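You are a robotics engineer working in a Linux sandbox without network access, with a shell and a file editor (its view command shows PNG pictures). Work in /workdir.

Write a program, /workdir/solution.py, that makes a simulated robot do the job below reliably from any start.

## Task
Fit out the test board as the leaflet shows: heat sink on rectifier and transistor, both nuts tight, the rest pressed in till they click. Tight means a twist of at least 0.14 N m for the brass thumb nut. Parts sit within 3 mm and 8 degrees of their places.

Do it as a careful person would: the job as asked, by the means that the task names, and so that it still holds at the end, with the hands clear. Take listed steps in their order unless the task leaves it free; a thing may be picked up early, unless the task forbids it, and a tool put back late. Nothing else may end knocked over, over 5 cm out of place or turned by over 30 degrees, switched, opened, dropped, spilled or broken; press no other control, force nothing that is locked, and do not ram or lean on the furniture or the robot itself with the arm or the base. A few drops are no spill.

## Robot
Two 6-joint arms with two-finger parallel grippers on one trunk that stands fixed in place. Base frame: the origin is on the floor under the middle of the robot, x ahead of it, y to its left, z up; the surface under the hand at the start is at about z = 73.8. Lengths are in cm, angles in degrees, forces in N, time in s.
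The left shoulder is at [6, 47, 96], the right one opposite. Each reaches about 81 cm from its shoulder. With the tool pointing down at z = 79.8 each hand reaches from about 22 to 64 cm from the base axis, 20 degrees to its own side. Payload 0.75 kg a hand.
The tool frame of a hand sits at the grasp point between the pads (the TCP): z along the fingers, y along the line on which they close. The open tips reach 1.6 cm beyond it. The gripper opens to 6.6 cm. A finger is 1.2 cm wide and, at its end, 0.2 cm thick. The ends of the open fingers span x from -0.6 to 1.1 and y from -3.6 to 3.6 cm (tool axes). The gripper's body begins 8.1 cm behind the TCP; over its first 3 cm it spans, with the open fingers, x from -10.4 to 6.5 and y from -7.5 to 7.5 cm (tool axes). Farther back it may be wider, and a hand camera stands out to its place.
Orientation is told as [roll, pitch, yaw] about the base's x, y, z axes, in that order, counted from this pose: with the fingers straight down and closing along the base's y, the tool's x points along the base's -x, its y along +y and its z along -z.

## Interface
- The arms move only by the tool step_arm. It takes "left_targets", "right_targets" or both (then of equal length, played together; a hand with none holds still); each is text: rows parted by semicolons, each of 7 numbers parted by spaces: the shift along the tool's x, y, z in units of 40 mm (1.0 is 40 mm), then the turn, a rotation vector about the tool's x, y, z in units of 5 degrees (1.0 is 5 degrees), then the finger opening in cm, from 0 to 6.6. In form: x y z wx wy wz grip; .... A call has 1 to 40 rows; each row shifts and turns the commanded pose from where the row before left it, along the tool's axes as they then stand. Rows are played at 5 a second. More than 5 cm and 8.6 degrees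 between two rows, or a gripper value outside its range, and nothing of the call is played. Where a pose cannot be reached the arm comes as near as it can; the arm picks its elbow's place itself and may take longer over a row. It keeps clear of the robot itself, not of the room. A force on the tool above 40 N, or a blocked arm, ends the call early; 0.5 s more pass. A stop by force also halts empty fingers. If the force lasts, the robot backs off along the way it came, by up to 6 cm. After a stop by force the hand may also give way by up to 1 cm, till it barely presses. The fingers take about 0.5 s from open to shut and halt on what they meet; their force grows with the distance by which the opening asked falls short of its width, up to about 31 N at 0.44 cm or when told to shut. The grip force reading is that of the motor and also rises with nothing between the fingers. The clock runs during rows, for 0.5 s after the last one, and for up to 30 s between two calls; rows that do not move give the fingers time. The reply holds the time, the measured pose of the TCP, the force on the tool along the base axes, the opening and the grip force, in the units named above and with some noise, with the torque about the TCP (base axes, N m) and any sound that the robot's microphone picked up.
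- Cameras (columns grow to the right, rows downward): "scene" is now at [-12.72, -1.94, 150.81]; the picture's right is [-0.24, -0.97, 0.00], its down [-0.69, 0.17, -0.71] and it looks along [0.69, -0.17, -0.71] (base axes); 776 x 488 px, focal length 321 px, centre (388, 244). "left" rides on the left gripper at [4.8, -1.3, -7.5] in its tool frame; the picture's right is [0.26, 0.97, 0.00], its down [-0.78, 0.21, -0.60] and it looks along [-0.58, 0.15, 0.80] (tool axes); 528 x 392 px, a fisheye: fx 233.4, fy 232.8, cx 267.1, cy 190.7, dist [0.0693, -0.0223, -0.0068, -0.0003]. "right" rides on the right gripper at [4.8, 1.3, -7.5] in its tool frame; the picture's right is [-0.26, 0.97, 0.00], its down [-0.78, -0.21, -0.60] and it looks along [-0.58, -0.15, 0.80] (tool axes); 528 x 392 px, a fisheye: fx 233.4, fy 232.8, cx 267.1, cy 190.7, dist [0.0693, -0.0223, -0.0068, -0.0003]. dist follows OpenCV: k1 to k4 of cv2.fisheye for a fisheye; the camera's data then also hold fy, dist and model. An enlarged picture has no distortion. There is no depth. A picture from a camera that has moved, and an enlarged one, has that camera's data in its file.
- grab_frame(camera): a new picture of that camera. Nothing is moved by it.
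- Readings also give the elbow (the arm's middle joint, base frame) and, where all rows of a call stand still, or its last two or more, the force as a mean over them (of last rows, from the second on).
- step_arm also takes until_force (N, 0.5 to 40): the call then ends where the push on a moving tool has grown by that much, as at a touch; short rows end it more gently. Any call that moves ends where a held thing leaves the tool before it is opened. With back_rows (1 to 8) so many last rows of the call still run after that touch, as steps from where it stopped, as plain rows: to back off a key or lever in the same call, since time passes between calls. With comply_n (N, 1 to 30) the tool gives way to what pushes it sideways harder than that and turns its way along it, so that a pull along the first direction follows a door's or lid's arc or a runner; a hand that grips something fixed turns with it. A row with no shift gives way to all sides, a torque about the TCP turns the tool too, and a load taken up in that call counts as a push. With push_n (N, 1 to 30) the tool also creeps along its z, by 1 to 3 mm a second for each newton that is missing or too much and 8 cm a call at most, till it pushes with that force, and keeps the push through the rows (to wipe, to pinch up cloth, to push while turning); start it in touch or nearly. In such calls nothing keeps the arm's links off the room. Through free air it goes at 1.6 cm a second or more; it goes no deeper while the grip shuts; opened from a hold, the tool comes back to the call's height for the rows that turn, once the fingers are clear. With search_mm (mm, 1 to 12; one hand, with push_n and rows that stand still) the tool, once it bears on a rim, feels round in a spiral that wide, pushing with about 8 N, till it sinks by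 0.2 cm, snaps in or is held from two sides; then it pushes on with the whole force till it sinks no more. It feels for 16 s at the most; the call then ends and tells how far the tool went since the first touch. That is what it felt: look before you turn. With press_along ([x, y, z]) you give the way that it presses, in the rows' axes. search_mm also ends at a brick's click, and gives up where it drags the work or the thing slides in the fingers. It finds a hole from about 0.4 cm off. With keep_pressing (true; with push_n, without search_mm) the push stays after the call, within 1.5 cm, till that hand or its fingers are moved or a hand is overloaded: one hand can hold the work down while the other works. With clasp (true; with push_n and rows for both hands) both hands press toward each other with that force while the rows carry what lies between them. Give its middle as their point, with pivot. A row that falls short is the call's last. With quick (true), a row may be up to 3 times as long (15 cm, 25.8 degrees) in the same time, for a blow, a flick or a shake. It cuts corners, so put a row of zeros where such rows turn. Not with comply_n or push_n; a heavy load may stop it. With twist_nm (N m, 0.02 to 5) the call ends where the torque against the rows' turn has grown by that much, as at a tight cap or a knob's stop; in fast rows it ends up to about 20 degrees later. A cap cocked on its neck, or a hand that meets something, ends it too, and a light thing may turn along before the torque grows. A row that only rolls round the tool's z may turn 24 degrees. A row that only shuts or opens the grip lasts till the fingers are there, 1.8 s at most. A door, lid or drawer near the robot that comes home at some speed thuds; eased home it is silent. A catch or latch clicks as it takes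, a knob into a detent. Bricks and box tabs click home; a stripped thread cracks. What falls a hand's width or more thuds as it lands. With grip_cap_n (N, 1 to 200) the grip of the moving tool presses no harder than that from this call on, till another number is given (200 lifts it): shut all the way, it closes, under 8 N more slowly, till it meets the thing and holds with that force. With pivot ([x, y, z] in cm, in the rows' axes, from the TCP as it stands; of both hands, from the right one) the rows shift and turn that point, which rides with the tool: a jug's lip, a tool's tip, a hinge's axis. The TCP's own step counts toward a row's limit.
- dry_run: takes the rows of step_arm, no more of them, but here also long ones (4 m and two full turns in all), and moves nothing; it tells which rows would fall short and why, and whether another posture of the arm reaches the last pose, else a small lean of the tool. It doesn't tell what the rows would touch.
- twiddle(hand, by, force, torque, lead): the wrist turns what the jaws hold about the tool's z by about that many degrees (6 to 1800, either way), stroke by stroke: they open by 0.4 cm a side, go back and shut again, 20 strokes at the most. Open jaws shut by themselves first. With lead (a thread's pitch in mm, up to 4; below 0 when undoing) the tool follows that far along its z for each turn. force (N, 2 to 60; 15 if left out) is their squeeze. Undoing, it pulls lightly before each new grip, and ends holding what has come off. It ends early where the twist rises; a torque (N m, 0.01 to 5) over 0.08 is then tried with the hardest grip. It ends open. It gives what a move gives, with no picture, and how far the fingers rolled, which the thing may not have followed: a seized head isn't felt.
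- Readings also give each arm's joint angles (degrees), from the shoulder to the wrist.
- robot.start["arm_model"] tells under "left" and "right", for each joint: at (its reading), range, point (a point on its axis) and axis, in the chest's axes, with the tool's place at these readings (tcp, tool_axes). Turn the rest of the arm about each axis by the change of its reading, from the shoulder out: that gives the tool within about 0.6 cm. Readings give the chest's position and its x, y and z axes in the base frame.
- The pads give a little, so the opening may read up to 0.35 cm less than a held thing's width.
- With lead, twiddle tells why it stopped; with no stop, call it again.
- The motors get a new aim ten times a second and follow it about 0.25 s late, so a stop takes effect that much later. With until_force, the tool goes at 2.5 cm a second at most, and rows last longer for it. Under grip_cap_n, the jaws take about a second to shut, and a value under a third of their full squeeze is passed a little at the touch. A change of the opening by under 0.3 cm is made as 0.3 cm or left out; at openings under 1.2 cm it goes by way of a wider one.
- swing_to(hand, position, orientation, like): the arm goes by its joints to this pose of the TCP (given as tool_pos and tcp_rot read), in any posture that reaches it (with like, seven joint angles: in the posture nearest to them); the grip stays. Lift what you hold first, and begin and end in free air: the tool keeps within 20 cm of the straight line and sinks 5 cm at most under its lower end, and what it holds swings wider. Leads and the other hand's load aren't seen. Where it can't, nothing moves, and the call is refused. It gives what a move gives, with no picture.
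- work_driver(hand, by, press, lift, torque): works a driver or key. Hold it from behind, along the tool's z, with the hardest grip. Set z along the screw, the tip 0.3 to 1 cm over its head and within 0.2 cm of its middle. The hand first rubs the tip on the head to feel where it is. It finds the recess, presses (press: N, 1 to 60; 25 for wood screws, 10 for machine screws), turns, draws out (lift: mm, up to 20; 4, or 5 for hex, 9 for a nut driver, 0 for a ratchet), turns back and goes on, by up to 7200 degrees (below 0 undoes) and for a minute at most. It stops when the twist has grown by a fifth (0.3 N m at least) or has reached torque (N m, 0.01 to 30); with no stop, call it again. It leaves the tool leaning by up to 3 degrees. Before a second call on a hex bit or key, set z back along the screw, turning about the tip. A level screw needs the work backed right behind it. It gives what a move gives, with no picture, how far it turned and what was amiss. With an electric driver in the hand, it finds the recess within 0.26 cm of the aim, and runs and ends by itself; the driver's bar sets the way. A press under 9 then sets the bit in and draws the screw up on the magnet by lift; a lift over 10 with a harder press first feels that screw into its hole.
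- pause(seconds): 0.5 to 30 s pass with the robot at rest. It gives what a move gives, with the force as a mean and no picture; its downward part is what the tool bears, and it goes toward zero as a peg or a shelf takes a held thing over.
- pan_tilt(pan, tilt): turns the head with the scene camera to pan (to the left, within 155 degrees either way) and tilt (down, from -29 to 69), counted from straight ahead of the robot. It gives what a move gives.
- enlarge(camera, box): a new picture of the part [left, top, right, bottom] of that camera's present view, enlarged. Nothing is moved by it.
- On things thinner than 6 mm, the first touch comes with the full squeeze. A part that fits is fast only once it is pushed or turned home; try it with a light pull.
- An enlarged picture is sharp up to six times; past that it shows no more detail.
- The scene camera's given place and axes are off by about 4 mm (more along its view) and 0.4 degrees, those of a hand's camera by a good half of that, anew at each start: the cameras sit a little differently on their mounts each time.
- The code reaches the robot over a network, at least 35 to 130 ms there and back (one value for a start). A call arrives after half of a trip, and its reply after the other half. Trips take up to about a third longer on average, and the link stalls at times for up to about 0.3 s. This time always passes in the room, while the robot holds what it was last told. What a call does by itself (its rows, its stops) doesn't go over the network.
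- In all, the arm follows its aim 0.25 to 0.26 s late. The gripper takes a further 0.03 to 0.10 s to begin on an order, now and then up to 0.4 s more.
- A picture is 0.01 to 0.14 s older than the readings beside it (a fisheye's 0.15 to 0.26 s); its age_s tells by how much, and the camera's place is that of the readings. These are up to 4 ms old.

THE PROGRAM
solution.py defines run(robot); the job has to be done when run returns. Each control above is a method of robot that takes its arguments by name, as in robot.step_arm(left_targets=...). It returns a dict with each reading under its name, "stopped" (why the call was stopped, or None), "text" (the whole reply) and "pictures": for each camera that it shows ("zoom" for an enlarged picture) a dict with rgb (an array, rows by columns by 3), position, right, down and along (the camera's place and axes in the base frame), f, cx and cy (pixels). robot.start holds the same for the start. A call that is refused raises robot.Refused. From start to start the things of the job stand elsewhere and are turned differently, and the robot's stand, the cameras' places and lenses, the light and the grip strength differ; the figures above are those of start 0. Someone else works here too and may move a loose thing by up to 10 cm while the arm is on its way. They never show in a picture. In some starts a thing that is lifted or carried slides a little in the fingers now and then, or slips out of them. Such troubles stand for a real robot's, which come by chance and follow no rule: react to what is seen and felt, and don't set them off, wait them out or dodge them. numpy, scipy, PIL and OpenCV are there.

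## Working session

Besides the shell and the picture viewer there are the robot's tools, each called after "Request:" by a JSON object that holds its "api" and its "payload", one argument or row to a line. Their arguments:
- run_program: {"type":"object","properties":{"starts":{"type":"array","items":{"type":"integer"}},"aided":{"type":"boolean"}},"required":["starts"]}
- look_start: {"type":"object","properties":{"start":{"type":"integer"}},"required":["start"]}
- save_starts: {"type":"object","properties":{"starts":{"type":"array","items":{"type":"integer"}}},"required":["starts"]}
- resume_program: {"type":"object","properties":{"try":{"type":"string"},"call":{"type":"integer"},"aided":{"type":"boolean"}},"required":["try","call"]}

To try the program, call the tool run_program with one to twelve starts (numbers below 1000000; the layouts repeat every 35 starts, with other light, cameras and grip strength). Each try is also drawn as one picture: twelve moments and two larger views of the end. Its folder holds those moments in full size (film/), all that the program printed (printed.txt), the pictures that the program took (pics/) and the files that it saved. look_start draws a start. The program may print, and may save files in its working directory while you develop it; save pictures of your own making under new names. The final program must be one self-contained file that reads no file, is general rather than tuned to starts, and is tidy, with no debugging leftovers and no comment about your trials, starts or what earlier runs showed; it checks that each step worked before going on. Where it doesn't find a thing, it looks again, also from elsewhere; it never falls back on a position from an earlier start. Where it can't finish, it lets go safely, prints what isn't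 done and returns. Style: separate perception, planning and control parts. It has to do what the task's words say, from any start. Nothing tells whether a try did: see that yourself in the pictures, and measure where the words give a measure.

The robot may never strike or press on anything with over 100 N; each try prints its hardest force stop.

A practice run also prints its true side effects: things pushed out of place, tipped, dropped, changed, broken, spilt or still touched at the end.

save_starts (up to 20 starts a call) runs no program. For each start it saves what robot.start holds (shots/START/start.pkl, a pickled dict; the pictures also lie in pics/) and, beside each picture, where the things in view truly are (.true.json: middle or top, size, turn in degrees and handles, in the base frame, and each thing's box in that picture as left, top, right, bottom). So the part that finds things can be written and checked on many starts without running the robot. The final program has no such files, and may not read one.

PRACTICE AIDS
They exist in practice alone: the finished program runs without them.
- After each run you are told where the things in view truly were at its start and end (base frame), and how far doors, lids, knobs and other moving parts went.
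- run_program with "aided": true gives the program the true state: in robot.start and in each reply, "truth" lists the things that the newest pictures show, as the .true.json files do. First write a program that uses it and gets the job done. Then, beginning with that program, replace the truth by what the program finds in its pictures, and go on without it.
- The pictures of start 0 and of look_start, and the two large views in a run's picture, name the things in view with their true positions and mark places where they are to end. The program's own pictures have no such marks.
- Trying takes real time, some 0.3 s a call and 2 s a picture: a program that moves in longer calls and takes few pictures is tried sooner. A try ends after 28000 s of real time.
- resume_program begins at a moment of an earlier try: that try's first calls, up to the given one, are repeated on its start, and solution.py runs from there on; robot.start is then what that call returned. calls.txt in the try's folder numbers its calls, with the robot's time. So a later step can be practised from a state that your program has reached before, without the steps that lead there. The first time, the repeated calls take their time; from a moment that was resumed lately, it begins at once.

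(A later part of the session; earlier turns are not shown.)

```bash
cd /workdir; wc -l src/*.py dev/*.py; cat src/a_geom.py src/b_shape.py
```

```text
    89 src/a_geom.py
   116 src/b_shape.py
   228 src/c_models.py
   167 src/d_view.py
   104 src/e_kin.py
   121 src/f_rig.py
   171 src/g_find.py
   198 src/h_plan.py
   108 src/j_arm.py
    39 dev/base0.py
    16 dev/crop.py
    50 dev/devarm.py
    48 dev/dims.py
    25 dev/e1.py
    21 dev/e10.py
    15 dev/e11.py
    14 dev/e12.py
     7 dev/e13.py
    11 dev/e14.py
    39 dev/e2.py
    17 dev/e3.py
    13 dev/e4.py
    20 dev/e5.py
    25 dev/e6.py
    19 dev/e7.py
    11 dev/e8.py
    15 dev/e9.py
    21 dev/f1.py
    13 dev/f2.py
    35 dev/f3.py
   192 dev/harness.py
    38 dev/lib.py
     9 dev/mont.py
     9 dev/ov.py
     8 dev/pv.py
    22 dev/q1.py
    23 dev/q2.py
    44 dev/q3.py
    29 dev/q4.py
    21 dev/q5.py
    35 dev/q6.py
    25 dev/q7.py
    24 dev/r1.py
     4 dev/r2.py
    21 dev/r3.py
    16 dev/r4.py
    25 dev/r5.py
    24 dev/r6.py
    49 dev/r7.py
    18 dev/recal.py
    25 dev/walls.py
  2437 total
"""Fits out the test board: finds the parts, plans grasps and regrasps, and builds it step by step.

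Lengths are in cm and angles in degrees unless a name says otherwise; poses are 4x4 matrices.
"""
import copy
import itertools
import math

import cv2
import numpy as np
from scipy.spatial import ConvexHull
from scipy.spatial.transform import Rotation

# =============================================================================================
# Geometry
# =============================================================================================

UP = np.array([0.0, 0.0, 1.0])


def turn(axis, angle):
    """Rotation matrix about 'x', 'y' or 'z'."""
    c, s = math.cos(math.radians(angle)), math.sin(math.radians(angle))
    if axis == "x":
        return np.array([[1, 0, 0], [0, c, -s], [0, s, c]])
    if axis == "y":
        return np.array([[c, 0, s], [0, 1, 0], [-s, 0, c]])
    return np.array([[c, -s, 0], [s, c, 0], [0, 0, 1]])


def pose(rot=None, at=(0.0, 0.0, 0.0)):
    out = np.eye(4)
    if rot is not None:
        out[:3, :3] = rot
    out[:3, 3] = at
    return out


def inverse(T):
    return pose(T[:3, :3].T, -T[:3, :3].T @ T[:3, 3])


def apply(T, points):
    return np.asarray(points, float) @ T[:3, :3].T + T[:3, 3]


def apply_each(poses, points):
    """The same points under each of many poses."""
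    return points @ poses[..., :3, :3].swapaxes(-1, -2) + poses[..., None, :3, 3]


def shifted(T, by):
    return pose(T[:3, :3], T[:3, 3] + by)


def from_rotvec(vec):
    return Rotation.from_rotvec(vec, degrees=True).as_matrix()


def to_rotvec(rot):
    return Rotation.from_matrix(rot).as_rotvec(degrees=True)


def nudged(T, step):
    """T shifted by step[:3] and turned about its own origin by step[3:], both in outer axes."""
    return pose(from_rotvec(step[3:]) @ T[:3, :3], T[:3, 3] + step[:3])


def difference(goal, T):
    """The step with which nudged(T, step) equals goal."""
    return np.r_[goal[:3, 3] - T[:3, 3], to_rotvec(goal[:3, :3] @ T[:3, :3].T)]


def norm(v):
    return float(np.linalg.norm(v))


def unit(v):
    v = np.asarray(v, float)
    return v / np.maximum(np.linalg.norm(v, axis=-1, keepdims=True), 1e-9)


def angle_between(a, b):
    return math.degrees(math.acos(np.clip(unit(a) @ unit(b), -1, 1)))


def wrapped(angle):
    return (angle + 180.0) % 360.0 - 180.0


# =============================================================================================
# Models: convex solids and shapes made of them
# =============================================================================================

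RIDGE, HOLLOW, GRADED = 0, 1, 2


class Solid:
    """A convex body, given by its corners. Edges between nearly level faces count as smooth."""

    def __init__(self, corners, colour=None, radius=0.0):
        self.corners = np.asarray(corners, float)
        self.colour, self.radius = colour, radius
        self.hull = ConvexHull(self.corners)
        _, first = np.unique(np.round(self.hull.equations, 4) + 0.0, axis=0, return_index=True)
        self.planes = self.hull.equations[np.sort(first)]
        self.middle = self.corners.mean(0)
        self.reach = float(np.linalg.norm(self.corners - self.middle, axis=1).max())

    def edges(self):
        """Ends and face normals of each edge."""
        hull, found = self.hull, []
        for i, neighbours in enumerate(hull.neighbors):
            for k, j in enumerate(neighbours):
                n1, n2 = hull.equations[i, :3], hull.equations[j, :3]
                if j > i and n1 @ n2 < 0.9999:
                    a, b = self.corners[np.delete(hull.simplices[i], k)]
                    found.append((a, b, n1, n2))
        return found

    def depth(self, points):
        """Distance of points outside the solid (a lower bound); negative inside."""
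        return (points @ self.planes[:, :3].T + self.planes[:, 3]).max(-1)

    def hides(self, points, eye, shrink=0.01):
        """Which points the solid hides from the eye."""
        rays = eye - points
        along = np.clip(((self.middle - points) * rays).sum(1) / (rays * rays).sum(1), 0, 1)
        near = np.flatnonzero(np.linalg.norm(points + rays * along[:, None] - self.middle, axis=1) < self.reach)
        hidden = np.zeros(len(points), bool)
        if len(near):
            out = points[near] @ self.planes[:, :3].T + self.planes[:, 3] + shrink
            rate = rays[near] @ self.planes[:, :3].T
            cross = -out / np.where(np.abs(rate) < 1e-9, 1e-9, rate)
            enter = np.where(rate <= -1e-9, cross, 0.0).max(1)
            leave = np.where(rate > -1e-9, cross, 1.0).min(1)
            hidden[near] = np.maximum(enter, 0.0) < np.minimum(leave, 1.0)
        return hidden


def block(size, at=(0, 0, 0), colour=None, radius=0.0):
    signs = np.array(list(itertools.product((-0.5, 0.5), repeat=3)))
    return Solid(signs * size + at, colour, radius)


def circle(diameter, count=32):
    angles = (np.arange(count) + 0.5) * 2 * np.pi / count
    return np.c_[np.cos(angles), np.sin(angles), np.zeros(count)] * diameter / 2


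def drum(diameter, height, at=(0, 0, 0), colour=None, axis="z", radius=0.0):
    ring = circle(diameter)
    corners = np.vstack([ring - UP * height / 2, ring + UP * height / 2])
    return Solid((corners if axis == "z" else corners[:, [0, 2, 1]]) + at, colour, radius)


class Shape:
    """Solids that move together, with points spread along their edges for matching with pictures.

    Further lines may be given, each by its ends, its two face normals and its kind: RIDGE or
    HOLLOW, plus GRADED if its first face is always the redder or lighter side in a picture.
    """

    def __init__(self, solids, lines=(), spacing=0.12):
        self.solids = list(solids)
        edges = [(*edge, RIDGE, solid.radius) for solid in self.solids for edge in solid.edges()]
        columns = []
        for a, b, n1, n2, kind, radius in edges + [(*line, 0.0) for line in lines]:
            a, b = np.asarray(a, float), np.asarray(b, float)
            length, tangent = norm(b - a), unit(b - a)
            trim = min(radius, length / 4) if length > 0.5 else 0.0
            count = max(1, round((length - 2 * trim) / spacing))
            smooth = np.dot(n1, n2) > 0.95
            radius = 0.0 if smooth else radius
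            inset = radius * (np.add(n1, n2)) / (1 + np.dot(n1, n2))
            for share in (np.arange(count) + 0.5) / count:
                columns.append(np.r_[a + tangent * (trim + share * (length - 2 * trim)) - inset, tangent, n1, n2,
                                     radius, smooth, kind, length / count])
        table = np.array(columns)
        for solid in self.solids:
            table = table[solid.depth(table[:, :3]) > -0.012 - 1.01 * table[:, 12]]
        self.points, self.tangents, self.first, self.second = (table[:, i:i + 3] for i in (0, 3, 6, 9))
        self.radii, self.lengths = table[:, 12], table[:, 15]
        kinds = table[:, 14].astype(int)
        self.smooth, self.hollow, self.graded = table[:, 13] > 0, kinds & HOLLOW > 0, kinds & GRADED > 0

    def seen_from(self, eye):
        """Index, place, outward direction and outline flag of the edge points that an eye sees."""
        rays = unit(eye - self.points)
        one, two = (self.first * rays).sum(1), (self.second * rays).sum(1)
        outline = ((one > 0) != (two > 0)) & ~self.hollow
        crease = (np.minimum(one, two) > 0.12) & ~self.smooth
        index = np.flatnonzero(outline | crease)
        outline = outline[index]
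        middle = unit(self.first[index] + self.second[index])
        across = unit(np.cross(self.tangents[index], rays[index]))
        away = np.where(outline[:, None] & ~self.graded[index, None], middle, self.second[index] - self.first[index])
        away[self.hollow[index]] *= -1
        across *= np.where((across * away).sum(1) < 0, -1.0, 1.0)[:, None]
        points = self.points[index] + np.where(outline[:, None], across, middle) * self.radii[index, None]
        keep = np.ones(len(index), bool)
        for solid in self.solids if len(self.solids) > 1 else ():
            keep[keep] = ~solid.hides(points[keep], eye, 0.015 + 0.6 * solid.radius)
        return index[keep], points[keep], across[keep], outline[keep]
```

```bash
cd /workdir; cat src/c_models.py
```

```text
# =============================================================================================
# Models: the gripper, the parts and the board
# =============================================================================================

TIP = np.array([0.28, 0.0, 1.6])
TIP_HALF_WIDTH = 0.44
FULL_OPENING = 6.6
CAMERA_PLACES = {"left": (4.77, -1.27, -7.5), "right": (4.77, 1.27, -7.5)}


def prism(sections):
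    """Solid through rectangles, each given as (z, x from, x to, y from, y to)."""
    return Solid([(x, y, z) for z, x0, x1, y0, y1 in sections for x in (x0, x1) for y in (y0, y1)])


def finger(side):
    """A shut finger in the tool frame: blade, knuckle and carriage."""
    end, waist = (1.6, -0.16, 0.72, 0.0, 0.18), (-4.1, -2.4, 2.0, 0.5, 2.4)
    pieces = ([end, waist], [waist, (-5.2, -2.9, 3.1, 0.6, 2.6), (-6.5, -2.9, 3.1, 0.7, 2.6)],
              [(-6.5, -2.1, 2.1, 0.7, 2.6), (-8.3, -2.1, 2.1, 0.7, 2.6)])
    return [prism([(z, x0, x1, side * y0, side * y1) for z, x0, x1, y0, y1 in piece]) for piece in pieces]


FINGERS = {side: finger(side) for side in (-1, 1)}
PALM = [prism([(-8.1, -2.2, 2.2, -7.6, 7.6), (-11.0, -2.2, 2.2, -7.6, 7.6)]),
        prism([(-11.0, -3.0, 3.0, -3.0, 3.0), (-23.0, -3.0, 3.0, -3.0, 3.0)]),
        prism([(-9.5, -10.4, -5.0, -2.4, 2.4), (-11.7, -11.3, -2.0, -2.4, 2.4), (-14.0, -8.5, -2.0, -2.4, 2.4)])]
LENS = prism([(-7.0, 4.6, 5.8, -2.3, 2.3), (-8.2, 2.0, 6.6, -2.6, 2.6), (-9.4, 2.0, 6.0, -2.6, 2.6)])

BLACK, GREY, BROWN = (45, 45, 45), (180, 180, 180), (150, 80, 45)
BRASS, ORANGE, YELLOW = (200, 140, 25), (240, 145, 45), (250, 215, 50)
PURPLE, BLUE, TEAL, RED = (140, 65, 180), (55, 110, 210), (50, 180, 170), (230, 65, 55)
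SPOTS = np.array(list(itertools.product((-0.62, 0.0, 0.62), repeat=3)))


class Kind:
    """A kind of part, with its origin in the middle of its foot, z up and x along its length.

    folds tells how many turns about z leave it the same (0: any). Each grip gives the height at
    which two opposite spots can be pinched, the x and y of one of them, and how much it is shunned.
    """

    def __init__(self, name, size, solids, folds, grips, drawn=None, lines=()):
        self.name, self.size, self.solids, self.folds, self.grips = name, np.array(size, float), solids, folds, grips
        self.shape = Shape(drawn or solids, lines, 0.2 if drawn else 0.12)
        self.coarse = Shape(solids, lines, 0.3 if drawn else 0.25)
        self.colour = max(solids, key=lambda solid: (solid.colour != BLACK, solid.hull.volume)).colour
        self.lid = name.endswith("can")
        self.bleed = {BLACK: 0.2, GREY: 0.0}.get(self.colour, 0.7)
        self.spots = [solid.middle + (solid.corners.max(0) - solid.middle) * SPOTS for solid in solids]
        self.corners = np.vstack([solid.corners for solid in solids])
        self.middle = UP * size[2] / 2
        count = folds or 24
        self.alike = np.array([pose(turn("z", 360 * i / count)) for i in range(count)])

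    def coloured_spots(self, eye):
        """Colour of each solid, with those spots inside it that no solid of another colour hides."""
        for solid, spots in zip(self.solids, self.spots):
            for other in self.solids:
                if other.colour != solid.colour:
                    spots = spots[~other.hides(spots, eye)]
            yield solid.colour, spots


def hole_lines(diameter, at):
    rim = circle(diameter, 12)
    return [(a + at, b + at, UP, -unit(a + b), RIDGE) for a, b in zip(rim, np.roll(rim, -1, 0))]


def heat_sink():
    plate = block((13.4, 3.6, 0.4), UP * 0.2, GREY)
    fins = [block((5.0, 0.22, 2.1), (0, y, 1.45), GREY) for y in np.linspace(-1.7, 1.7, 8)]
    holes = hole_lines(0.6, (-5.6, 0, 0.4)) + hole_lines(0.6, (5.6, 0, 0.4))
    return Kind("heat sink", (13.4, 3.6, 2.5), [plate, block((5.0, 3.6, 2.1), UP * 1.45, GREY)], 2,
                box_grips(1.3, 5.0, 3.6), [plate] + fins, holes)


def box_grips(height, length, width):
    """Grips on a box's faces, and on opposite upright edges."""
    x, y = length / 2, width / 2
    return [(height, x, 0.0, 0.0), (height, 0.0, y, 0.0), (height, x - 0.03, y - 0.03, 1.2),
            (height, x - 0.03, 0.03 - y, 1.2)]


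def box_kind(name, size, colour, height, folds=2):
    return Kind(name, size, [block(size, UP * size[2] / 2, colour, 0.08)], folds, box_grips(height, *size[:2]))


def can_kind(name, diameter, height, colour, grip_height):
    return Kind(name, (diameter, diameter, height), [drum(diameter, height, UP * height / 2, colour, radius=0.05)], 0,
                [(grip_height, diameter / 2, 0.0, 0.0)])


KINDS = {kind.name: kind for kind in (
    box_kind("rectifier", (2.8, 2.8, 1.2), BROWN, 0.8, 4),
    box_kind("transistor", (3.6, 2.4, 1.2), BLACK, 0.8),
    heat_sink(),
    can_kind("nut", 2.1, 1.2, BRASS, 0.6),
    Kind("transformer", (2.4, 2.2, 2.6), [block((2.4, 2.2, 0.8), UP * 0.4, BLACK, 0.05),
                                          block((2.44, 0.84, 1.8), UP * 1.7, BLACK, 0.03),
                                          block((1.68, 2.2, 1.56), UP * 1.6, ORANGE, 0.3)], 2,
         [(1.6, 1.2, 0.0, 0.0), (1.55, 0.0, 1.1, 0.1)]),
    box_kind("grey capacitor", (3.6, 2.2, 3.0), GREY, 1.7),
    box_kind("black capacitor", (3.6, 1.6, 2.6), BLACK, 1.55),
    Kind("choke", (3.2, 2.0, 3.8), [block((3.2, 2.0, 0.8), UP * 0.4, BLACK, 0.1),
                                    drum(2.8, 1.42, UP * 2.3, ORANGE, "y", 0.15)], 2,
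         [(2.3, 1.5, 0.0, 0.0), (3.0, 0.0, 0.75, 0.3)] + box_grips(2.3, 3.0, 1.5)[2:]),
    can_kind("purple can", 1.25, 2.1, PURPLE, 1.3),
    can_kind("blue can", 1.6, 2.6, BLUE, 1.5),
    box_kind("relay", (2.1, 1.7, 2.0), TEAL, 1.3),
    box_kind("yellow capacitor", (2.6, 1.3, 2.1), YELLOW, 1.3),
    can_kind("buzzer", 1.5, 1.5, BLACK, 1.05),
    Kind("control card", (4.4, 1.0, 3.4), [block((4.4, 1.0, 0.8), UP * 0.4, BLUE),
                                           block((4.4, 0.28, 2.6), UP * 2.1, BLUE),
                                           block((2.2, 0.2, 0.9), (0, -0.24, 2.06), BLACK)], 1,
         [(1.25, 2.2, 0.0, 0.0), (2.7, 0.0, 0.15, 0.3)]),
    box_kind("fuse carrier", (3.0, 1.2, 1.8), RED, 1.2),
)}

# The leaflet's steps in their order: the kind of part, its place on the board, and how it is fixed.
LAID, SCREWED, CLICKED = "laid", "screwed", "clicked"
LEAFLET = (
    ("rectifier", (-5.4, 6.0, 0.0), LAID),
    ("transistor", (-1.0, 6.0, 0.0), LAID),
    ("heat sink", (-3.0, 6.0, 1.2), LAID),
    ("nut", (-8.6, 6.0, 1.6), SCREWED),
    ("nut", (2.6, 6.0, 1.6), SCREWED),
    ("transformer", (8.2, 1.2, 0.0), CLICKED),
    ("grey capacitor", (3.0, 1.2, 0.0), CLICKED),
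    ("black capacitor", (-2.4, 1.2, 0.0), CLICKED),
    ("black capacitor", (-7.6, 1.2, 0.0), CLICKED),
    ("choke", (8.0, 6.0, 0.0), CLICKED),
    ("purple can", (8.4, -2.8, 0.0), CLICKED),
    ("blue can", (4.7, -2.8, 0.0), CLICKED),
    ("blue can", (1.0, -2.8, 0.0), CLICKED),
    ("relay", (-3.4, -2.8, 0.0), CLICKED),
    ("yellow capacitor", (-8.0, -2.8, 0.0), CLICKED),
    ("buzzer", (6.0, -6.2, 0.0), CLICKED),
    ("control card", (-1.0, -6.2, 0.0), CLICKED),
    ("fuse carrier", (-7.6, -6.2, 0.0), CLICKED),
)
TABLE_HEIGHT = 73.8
BOARD_HEIGHT = 75.56
BOARD_FRAME = (23.6, 19.1)
WALL, STUD_DIAMETER, STUD_HEIGHT = 0.32, 0.5, 2.6


class Place:
    """Where a part belongs, in the board's frame: x to the right, y to the back, z up from its face."""

    def __init__(self, name, at, fixing):
        self.kind, self.at, self.fixing = KINDS[name], np.array(at), fixing
        self.wall_height = 0.0 if at[2] else 0.36 if fixing == LAID else 0.59
        self.part = None
        self.done = False

    def rim(self, out, height):
        """Corners of the part's outline, widened by out, at a height over the board."""
        size = self.kind.size
        if self.kind.folds == 0:
            corners = circle(size[0] + 2 * out, 24)
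        else:
            corners = np.array([[-1, -1, 0], [1, -1, 0], [1, 1, 0], [-1, 1, 0]]) * (size / 2 + out)
        return corners + self.at + UP * height

    def wall_lines(self):
        """Outer top edges of the socket's white wall."""
        corners = self.rim(WALL, self.wall_height)
        return [(a, b, UP, unit(np.cross(b - a, UP)), GRADED) for a, b in zip(corners, np.roll(corners, -1, 0))]

    def wall(self):
        return Solid(np.vstack([self.rim(WALL, 0.0), self.rim(WALL, self.wall_height)]))


SOCKETS = [place for place in itertools.starmap(Place, LEAFLET) if place.wall_height]
BOARD_SHAPE = Shape([], [line for place in SOCKETS for line in place.wall_lines()], 0.2)


class Part:
    """A part that was seen, and its pose when last seen."""

    def __init__(self, kind, T):
        self.kind, self.pose = kind, T

    @property
    def centre(self):
        return apply(self.pose, self.kind.middle)


def resting_poses(kind):
    """The ways a part can rest on a level top at z = 0 with its middle over the origin, lowest first."""
    hull = Solid(kind.corners)
    ways = {}
    for down in (-UP, (0, 1, 0), (0, -1, 0), UP, (1, 0, 0), (-1, 0, 0)):
        towards = hull.planes[:, :3] @ down
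        facing = hull.planes[towards > 0.9]
        normal = facing[np.argmax((facing[:, :3] @ kind.middle + facing[:, 3]) / (facing[:, :3] @ down)), :3]
        normal = np.array(down, float) if kind.folds == 0 else normal
        if any(angle_between(T[:3, :3] @ normal, other) < 10 for other in ways for T in kind.alike):
            continue
        rot = Rotation.align_vectors([-UP], [normal])[0].as_matrix()
        middle = rot @ kind.middle
        ways[tuple(normal)] = pose(rot, (-middle[0], -middle[1], -(kind.corners @ rot[2]).min()))
    return sorted(ways.values(), key=lambda T: round(apply(T, kind.middle)[2], 1))


def ways_to_lie(kind):
    """Resting poses at all headings, without those that would look the same, and whether each is a usual one."""
    count = 12 * math.ceil(norm(kind.size[:2]) / 1.9)
    ways = {}
    for rest, heading in itertools.product(RESTS[kind], np.arange(count) * 360 / count):
        T = pose(turn("z", heading)) @ rest
        looks = [np.r_[corners.mean(0), np.cov(corners.T).ravel(), (corners[:, :2] ** 4).mean() * (kind.folds > 0)]
                 for corners in (apply(T, solid.corners) for solid in kind.solids)]
        usual = rest[2, 2] > 0.9 or rest is RESTS[kind][0]
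        ways.setdefault(tuple(np.round(np.ravel(looks) + 1e-6, 3)), (T, usual))
    return list(ways.values())


RESTS = {kind: resting_poses(kind) for kind in KINDS.values()}
WAYS_TO_LIE = {kind: ways_to_lie(kind) for kind in KINDS.values()}
STUDS = [np.array(at) * (1, 1, 0) for name, at, _ in LEAFLET if name == "nut"]
BOARD_BODIES = ([block((*BOARD_FRAME, 2.0), -UP)] + [place.wall() for place in SOCKETS]
                + [drum(STUD_DIAMETER, STUD_HEIGHT, at + UP * STUD_HEIGHT / 2) for at in STUDS])
DECK_FRONT, DECK_HEIGHT = 19.0, 86.0
CLUTTER_BEHIND, CLUTTER_SLOPE, CLUTTER_HEIGHT = 12.5, 1.7, 104.0
```

```bash
cd /workdir; cat src/d_view.py src/e_kin.py src/f_rig.py
```

```text
# =============================================================================================
# Perception: pictures, and fitting a shape's edges to them
# =============================================================================================

def sample(image, pixels):
    """Interpolated colours at an array of (column, row) places."""
    flat = np.asarray(pixels, np.float32).reshape(-1, 2)
    count = len(flat)
    flat = np.vstack([flat, np.zeros((-count % 256 + 256 * (count == 0), 2), np.float32)]).reshape(-1, 256, 2)
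    values = cv2.remap(image, flat, None, cv2.INTER_LINEAR, borderMode=cv2.BORDER_REPLICATE)
    return values.reshape(-1, *image.shape[2:])[:count].reshape(*np.shape(pixels)[:-1], *image.shape[2:])


def camera_pose(picture):
    left, _, right = np.linalg.svd(np.column_stack([picture[k] for k in ("right", "down", "along")]))
    return pose(left @ right, picture["position"])


class View:
    """A picture with its lens and the camera's pose, and the bodies known to stand in its way.

    reading is what the robot told of that pose: joint angles for a hand, the pose itself for the head.
    """

    def __init__(self, picture, camera="scene", reading=None):
        self.image = cv2.GaussianBlur(picture["rgb"].astype(np.float32), (0, 0), 0.7)
        self.pose = camera_pose(picture)
        self.camera, self.reading = camera, self.pose if reading is None else reading
        self.focal = np.array([picture["f"], picture.get("fy", picture["f"])], float)
        self.centre = np.array([picture["cx"], picture["cy"]], float) - 0.5
        self.bend = np.array(picture["dist"], float) if picture.get("model") == "fisheye" else None
        self.size = np.array(self.image.shape[1::-1])
        self.blockers = []

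    @property
    def eye(self):
        return self.pose[:3, 3]

    def within(self, frame):
        """The same view, told in another frame."""
        other, back = copy.copy(self), inverse(frame)
        other.pose = back @ self.pose
        other.blockers = [(back @ T, solids, grow) for T, solids, grow in self.blockers]
        return other

    def project(self, points):
        local = (np.asarray(points, float) - self.eye) @ self.pose[:3, :3]
        if self.bend is None:
            return self.centre + self.focal * local[..., :2] / np.maximum(local[..., 2:], 1e-3)
        off = np.maximum(np.linalg.norm(local[..., :2], axis=-1, keepdims=True), 1e-9)
        angle = np.minimum(np.arctan2(off, local[..., 2:]), 1.45)
        angle = angle * np.polyval(np.r_[self.bend[::-1], 1.0], angle ** 2)
        return self.centre + self.focal * local[..., :2] / off * angle

    def shows(self, points, border=3):
        """Which points fall inside the picture with no known body in front."""
        points = np.atleast_2d(points)
        pixels = self.project(points)
        inside = ((pixels > border) & (pixels < self.size - 1 - border)).all(1)
        inside &= unit(points - self.eye) @ self.pose[:3, 2] > (0.2 if self.bend is None else 0.6)
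        inside[inside] = self.unblocked(points[inside])
        return inside

    def unblocked(self, points):
        free = np.ones(len(points), bool)
        for T, solids, grow in self.blockers:
            back = inverse(T)
            local, eye = apply(back, points), apply(back, self.eye)
            for solid in solids:
                free[free] = ~solid.hides(local[free], eye, -grow)
        return free


class EdgeSearch:
    """Colour steps found across the edges that a shape, at a given pose, would show in a view."""

    def __init__(self, view, shape, T, reach):
        index, points, across, outline = shape.seen_from(apply(inverse(T), view.eye))
        world = apply(T, points)
        keep = view.shows(world) if len(world) else np.zeros(0, bool)
        self.view, self.index, self.points, self.outline = view, index[keep], points[keep], outline[keep]
        world, across = world[keep], across[keep] @ T[:3, :3].T
        self.pixels = view.project(world)
        along = (view.project(world + 0.01 * shape.tangents[self.index] @ T[:3, :3].T) - self.pixels) / 0.01
        outward = (view.project(world + 0.01 * across) - self.pixels) / 0.01
        self.normals = unit(along)[:, ::-1] * [1, -1]
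        self.scale = (self.normals * outward).sum(1)
        self.normals *= np.where(self.scale < 0, -1.0, 1.0)[:, None]
        self.scale = np.maximum(np.abs(self.scale), 1.0)
        self.lengths = shape.lengths[self.index] * np.linalg.norm(along, axis=1) / self.scale
        self.blur = shape.radii[self.index] * np.where(self.outline, 0.25, 0.6)
        self.stride = np.maximum(0.7, self.scale * reach / 18)
        self.offsets = np.arange(-21, 22) * self.stride[:, None]
        line = self.pixels[:, None] + self.offsets[..., None] * self.normals[:, None]
        side = unit(along)[:, None] * np.clip(0.04 * self.scale, 0.8, 3.0)[:, None, None]
        self.colours = sum(sample(view.image, line + k * side) for k in (-1, 0, 1)) / 3
        tones = np.log(self.colours + 25.0)
        steps = np.zeros_like(tones)
        steps[:, 2:-2] = (tones[:, :-4] + 2 * tones[:, 1:-3] - 2 * tones[:, 3:-1] - tones[:, 4:]) / 3
        self.strength = np.linalg.norm(steps, axis=2)
        graded = shape.graded[self.index]
        drop = np.zeros_like(self.strength)
        drop[:, 1:-1] = (self.colours[:, :-2, 0] - self.colours[:, 2:, 0]) / 160
        self.strength[graded] = np.maximum(drop[graded], 0)

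    def nearest(self, reach):
        """For each point the offset (pixels) of the likeliest step, and how clear it is (0 to 1)."""
        s = self.strength
        peak = np.zeros_like(s, bool)
        peak[:, 3:-3] = (s[:, 3:-3] >= s[:, 2:-4]) & (s[:, 3:-3] > s[:, 4:-2])
        width = np.maximum(self.scale * reach * 0.6, 1.0)[:, None]
        merit = peak * s / (s + 0.15) * np.exp(-0.5 * (self.offsets / width) ** 2)
        rows, best = np.arange(len(s)), np.clip(merit.argmax(1), 1, s.shape[1] - 2)
        a, b, c = s[rows, best - 1], s[rows, best], s[rows, best + 1]
        fraction = np.clip(0.5 * (a - c) / np.minimum(a - 2 * b + c, -1e-6), -0.5, 0.5)
        clear = (merit[rows, best] > 0) * b ** 2 / (b ** 2 + 0.06 ** 2)
        return self.offsets[rows, best] + fraction * self.stride, clear


class Fit:
    """A pose fitted to pictures: support is the share of the visible edge length that was found."""

    def __init__(self, T, support=0.0, length=0.0, information=None):
        self.pose, self.support, self.length = T, support, length
        self.information = np.zeros((6, 6)) if information is None else information


def fit_shape(views, shape, T, spread, reaches=(0.3, 0.2, 0.12, 0.08, 0.05, 0.05), expected=None, pivot=None):
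    """Moves a shape till its edges lie on colour steps.

    spread holds the six standard deviations (cm, degrees) by which the pose may differ from the
    expected one, turning about a pivot; reaches are the widths searched, round by round.
    """
    expected = T if expected is None else expected
    at_pivot = np.eye(6)
    if pivot is not None:
        at_pivot[:3, 3:] = np.radians(np.cross(np.eye(3), pivot - expected[:3, 3])).T
    prior = at_pivot.T @ np.diag(1.0 / np.asarray(spread, float) ** 2) @ at_pivot
    result = Fit(T)
    for reach in reaches:
        found = []
        for view in views:
            search = EdgeSearch(view, shape, T, reach)
            offset, clear = search.nearest(reach)
            found.append((search, search.pixels + offset[:, None] * search.normals, clear))
        length = sum(search.lengths.sum() for search, _, _ in found)
        if length < 0.5:
            return Fit(T)
        for _ in range(3):
            information, pull, support = np.zeros((6, 6)), np.zeros(6), 0.0
            for search, targets, clear in found:
                world = apply(T, search.points)
                pixels = search.view.project(world)
                miss = ((targets - pixels) * search.normals).sum(1) / search.scale
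                slope = np.column_stack([((search.view.project(world + 0.01 * axis) - pixels) * search.normals).sum(1)
                                         for axis in np.eye(3)]) / (0.01 * search.scale[:, None])
                rows = np.hstack([slope, np.radians(np.cross(world - T[:3, 3], slope))])
                noise = np.hypot(np.maximum(0.012, 0.35 / search.scale), search.blur)
                trust = clear * search.lengths / (1 + (miss / np.maximum(reach / 3, 1.5 * noise)) ** 2) ** 2
                information += rows.T @ (rows * (trust / noise ** 2)[:, None])
                pull += rows.T @ (trust / noise ** 2 * miss)
                support += (clear * search.lengths * (np.abs(miss) < np.maximum(0.045, 3 * noise))).sum()
            T = nudged(T, np.linalg.solve(information + prior, pull + prior @ difference(expected, T)))
        result = Fit(T, support / length, length, information)
    return result


# =============================================================================================
# Planning: arm kinematics
# =============================================================================================

HANDS = ("left", "right")
TOOL_DOWN = np.diag([-1.0, 1.0, -1.0])


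def tool_pose(position, roll_pitch_yaw):
    return pose(Rotation.from_euler("xyz", roll_pitch_yaw, degrees=True).as_matrix() @ TOOL_DOWN, position)


class Chain:
    """One arm: waist, shoulder, elbow, forearm roll, wrist pitch and wrist roll.

    Joint angles are counted as they are read; zeros holds what the true angles have more.
    """

    def __init__(self, model, chest):
        self.zeros = np.zeros(6)
        points = np.array(model["point"])
        self.shoulder = points[1] + chest
        self.sense = model["axis"][0][2]
        self.upper = norm(points[3] - points[1])
        self.fore = norm(points[5] - points[3])
        self.hand = norm(np.array(model["tcp"]) - points[5])
        elbow = points[3] - points[1]
        azimuth = math.radians(self.sense * model["at"][0])
        outward = elbow[0] * math.cos(azimuth) + elbow[1] * math.sin(azimuth)
        self.crank = math.degrees(math.atan2(outward, elbow[2])) - model["at"][1]
        self.low, self.high = np.delete(np.array(model["range"], float), 2, axis=0).T
        self.low[2:5], self.high[3] = (self.crank + 4.0, -150.0, 8.0), 150.0

    def frames(self, q):
        """Tool pose, and a point and the axis of each joint."""
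        s, q = self.sense, q + self.zeros
        waist = turn("z", s * q[0])
        elbow = self.shoulder + self.upper * (waist @ turn("y", q[1] + self.crank))[:, 2]
        fore = waist @ turn("y", q[1] + q[2])
        wrist = elbow + self.fore * fore[:, 2]
        rolled = fore @ turn("z", s * q[3])
        rot = rolled @ turn("y", q[4]) @ turn("z", s * q[5])
        points = np.array([self.shoulder, self.shoulder, elbow, wrist, wrist, wrist])
        axes = np.array([s * UP, waist[:, 1], waist[:, 1], s * fore[:, 2], rolled[:, 1], s * rot[:, 2]])
        return pose(rot, wrist + self.hand * rot[:, 2]), points, axes

    def forward(self, q):
        return self.frames(q)[0]

    def jacobian(self, q, point=None):
        """Shift (cm) of a point on the tool and turn (degrees) per degree of each joint."""
        T, points, axes = self.frames(q)
        point = T[:3, 3] if point is None else point
        return np.vstack([np.radians(np.cross(axes, point - points)).T, axes.T])

    def posture(self, T):
        """Joint angles for tool poses, with the wrist bent down and whatever the limits; nan if too far."""
        x, y, z = np.moveaxis(T[..., :3, 3] - self.hand * T[..., :3, 2] - self.shoulder, -1, 0)
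        bend = (x * x + y * y + z * z - self.upper ** 2 - self.fore ** 2) / (2 * self.upper * self.fore)
        bend = np.arccos(np.where(np.abs(bend) < 1, bend, np.nan))
        upper = np.arctan2(np.hypot(x, y), z) - np.arctan2(self.fore * np.sin(bend),
                                                           self.upper + self.fore * np.cos(bend))
        azimuth = np.arctan2(y, x)
        ca, sa, cf, sf = (f(angle)[..., None] for angle in (azimuth, upper + bend) for f in (np.cos, np.sin))
        outward = ca * T[..., 0, :3] + sa * T[..., 1, :3]
        sideways = ca * T[..., 1, :3] - sa * T[..., 0, :3]
        under, ahead = cf * outward - sf * T[..., 2, :3], sf * outward + cf * T[..., 2, :3]
        s, crank = self.sense, math.radians(self.crank)
        q = np.stack([s * azimuth, upper - crank, bend + crank, s * np.arctan2(sideways[..., 2], under[..., 2]),
                      np.arccos(np.clip(ahead[..., 2], -1, 1)), s * np.arctan2(ahead[..., 1], -ahead[..., 0])], -1)
        return wrapped(np.degrees(q) - self.zeros)

    def room(self, q):
        """Degrees from the nearest joint limit; far below zero where there is no posture."""
        return np.nan_to_num(np.minimum(q - self.low, self.high - q).min(-1), nan=-99.0)

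    def solve(self, T, room=0.0):
        """Joint angles at least so far within the limits; None if there are none."""
        q = self.posture(T)
        return q if self.room(q) >= room else None

    def joints(self, T, rounded):
        """Joint angles from a reading of the tool's pose and the coarser readings of the joints."""
        weights = 1 / np.array([0.01, 0.01, 0.01, 0.04, 0.04, 0.04])
        rows = np.vstack([self.jacobian(rounded) * weights[:, None], np.eye(6) / 0.05])
        miss = np.r_[difference(T, self.forward(rounded)) * weights, np.zeros(6)]
        return rounded + np.linalg.lstsq(rows, miss, rcond=None)[0]

    def torques(self, q, force, point):
        """What the joints must give (N m) for a point of the tool to push with a force."""
        return np.degrees(self.jacobian(q, point)[:3]).T @ force / 100

    def weight(self, q):
        """Torque (N m) of the arm's own weight about each joint."""
        T, points, axes = self.frames(q)
        elbow, wrist = points[2], points[3]
        masses = ((0.79, 2, 0.3 * self.shoulder + 0.7 * elbow), (0.73, 3, 0.38 * elbow + 0.62 * wrist),
                  (0.12, 5, wrist + 4.7 * T[:3, 2]), (0.6, 6, wrist + 10.5 * T[:3, 2] - 2.4 * T[:3, 0]))
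        torque = np.zeros(6)
        for mass, joints, centre in masses:
            lever = centre - points[:joints]
            torque[:joints] += 0.0981 * mass * (axes[:joints, 1] * lever[:, 0] - axes[:joints, 0] * lever[:, 1])
        return torque


# =============================================================================================
# Perception: calibration of arms and cameras against the board
# =============================================================================================

def read_joints(reply, hand):
    return np.delete(np.array(reply[hand + "_joint angles"], float), 2)


def read_tool(reply, hand):
    return tool_pose(reply[hand + "_tool_pos"], reply[hand + "_tcp_rot"])


class Rig:
    """The board's pose and the errors of joint zeros and camera mounts that explain all views of it."""

    SLOTS = {"board": slice(0, 6), "scene": slice(6, 12), "left": slice(12, 18), "right": slice(18, 24)}
    ZEROS = {"left": slice(24, 30), "right": slice(30, 36)}
    BASES = {"left": slice(36, 39), "right": slice(39, 42)}
    SPREAD = np.r_[5, 5, 0.02, 0.02, 0.02, 5, [0.3] * 3, [0.3] * 3, [0.13, 0.13, 0.13, 0.2, 0.2, 0.2] * 2,
                   [1.0, 0.6, 0.7, 3.0, 3.0, 3.0] * 2, [0.1] * 6]
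    SLACK = np.array([0.04, 0.05, 0.06, 0.15, 0.15, 0.3])

    def __init__(self, start):
        chest = np.array(start["chest position"], float)
        self.nominal = {hand: Chain(start["arm_model"][hand], chest) for hand in HANDS}
        self.chains = {hand: Chain(start["arm_model"][hand], chest) for hand in HANDS}
        self.mounts = {hand: pose(read_tool(start, hand)[:3, :3].T @ camera_pose(start["pictures"][hand])[:3, :3],
                                  CAMERA_PLACES[hand]) for hand in HANDS}
        self.errors = np.zeros(len(self.SPREAD))
        self.first_guess = None
        self.sightings = []

    @property
    def board(self):
        return nudged(self.first_guess, self.errors[self.SLOTS["board"]])

    def mount(self, hand):
        return nudged(self.mounts[hand], self.errors[self.SLOTS[hand]])

    def camera(self, name, reading):
        """True pose of a camera."""
        if name == "scene":
            return reading @ nudged(np.eye(4), self.errors[self.SLOTS["scene"]])
        return self.chains[name].forward(reading) @ self.mount(name)

    def view(self, picture, name, joints=None):
        """A picture as a view from where the camera truly is; a hand's camera needs its arm's joint readings."""
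        view = View(picture, name, joints)
        view.pose = self.camera(name, view.reading)
        return view

    def add(self, view, fit):
        """Takes in a fit of the board to a view."""
        spread = np.linalg.inv(0.15 * fit.information + np.eye(6) * 1e-3)
        spread += np.diag([0.015, 0.015, 0.015, 0.06, 0.06, 0.04]) ** 2
        if view.camera != "scene":
            slack = self.chains[view.camera].jacobian(view.reading, fit.pose[:3, 3]) * self.SLACK
            spread += slack @ slack.T
        whiten = np.linalg.inv(np.linalg.cholesky(spread))
        self.sightings.append((view.camera, view.reading, inverse(view.pose) @ fit.pose, whiten))

    def misfit(self, sighting):
        """Whitened disagreement of a sighting with the estimate, and its change with each error."""
        name, reading, relative, whiten = sighting
        camera = self.camera(name, reading)
        seen = camera @ relative
        slope = np.zeros((6, len(self.SPREAD)))
        slope[:, self.SLOTS["board"]] = -np.eye(6)
        axes = reading[:3, :3] if name == "scene" else self.chains[name].forward(reading)[:3, :3]
        swing = np.radians(np.cross(axes.T, seen[:3, 3] - camera[:3, 3])).T
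        slope[:, self.SLOTS[name]] = np.block([[axes, swing], [np.zeros((3, 3)), axes]])
        if name != "scene":
            slope[:, self.ZEROS[name]] = self.chains[name].jacobian(reading, seen[:3, 3])
            slope[:3, self.BASES[name]] = np.eye(3)
        return whiten @ difference(seen, self.board), whiten @ slope

    def solve(self, rounds=4):
        """Updates the estimate; sightings that disagree with the rest count for little."""
        for count in range(rounds):
            normal, pull = np.diag(self.SPREAD ** -2.0), -self.errors / self.SPREAD ** 2
            for miss, slope in map(self.misfit, self.sightings):
                trust = 1.0 if count == 0 and len(self.sightings) < 12 else 1 / (1 + miss @ miss / 30)
                normal += trust * slope.T @ slope
                pull -= trust * slope.T @ miss
            self.errors += np.linalg.solve(normal, pull)
            self.correct_chains()

    def correct_chains(self):
        for hand, chain in self.chains.items():
            chain.zeros = self.errors[self.ZEROS[hand]]
            chain.shoulder = self.nominal[hand].shoulder + self.errors[self.BASES[hand]]


def rectified(view, T, size, scale):
    """What a view shows of the plane z = 0 of a frame, around its origin, and where it shows it."""
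    xs, ys = np.meshgrid(*[(np.arange(round(length * scale)) - round(length * scale) / 2) / scale for length in size])
    points = apply(T, np.stack([xs, ys, np.zeros_like(xs)], -1))
    shown = view.shows(points[::4, ::4].reshape(-1, 3)).reshape(points[::4, ::4].shape[:2])
    return sample(view.image, view.project(points)), cv2.resize(shown.astype(np.float32), xs.shape[::-1])


def search_board(view, T, leeway, angles):
    """Slides and turns the pattern of white socket walls on green to where it best matches a view."""
    scale, size = 8, np.array([24.0, 20.0])
    image, shown = rectified(view, shifted(T, UP * 0.5), size + 2 * np.asarray(leeway), scale)
    red, green, blue = np.ascontiguousarray(image.transpose(2, 0, 1))
    thin = np.clip(cv2.morphologyEx(red, cv2.MORPH_TOPHAT, np.ones((7, 7))) / 100, 0, 1)
    walls = thin * shown * cv2.dilate(((green > 1.3 * red) & (green > 1.1 * blue)).astype(np.uint8), np.ones((7, 7)))
    walls = cv2.GaussianBlur(walls, (0, 0), 1.5) - cv2.GaussianBlur(walls, (0, 0), 6)
    best = None
    for angle in angles:
        pattern = np.zeros((size[::-1] * scale).astype(int), np.float32)
        for place in SOCKETS:
            corners = (place.rim(0.17, 0.0) @ turn("z", angle).T)[:, :2] + size / 2
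            cv2.polylines(pattern, [np.int32(corners * scale * 16)], True, 1, 2, cv2.LINE_8, 4)
        _, score, _, at = cv2.minMaxLoc(cv2.matchTemplate(walls, pattern, cv2.TM_CCORR))
        if best is None or score > best[0]:
            best = score, angle, np.array(at) / scale - leeway
    return T @ pose(turn("z", best[1]), (*best[2], 0.0))
```

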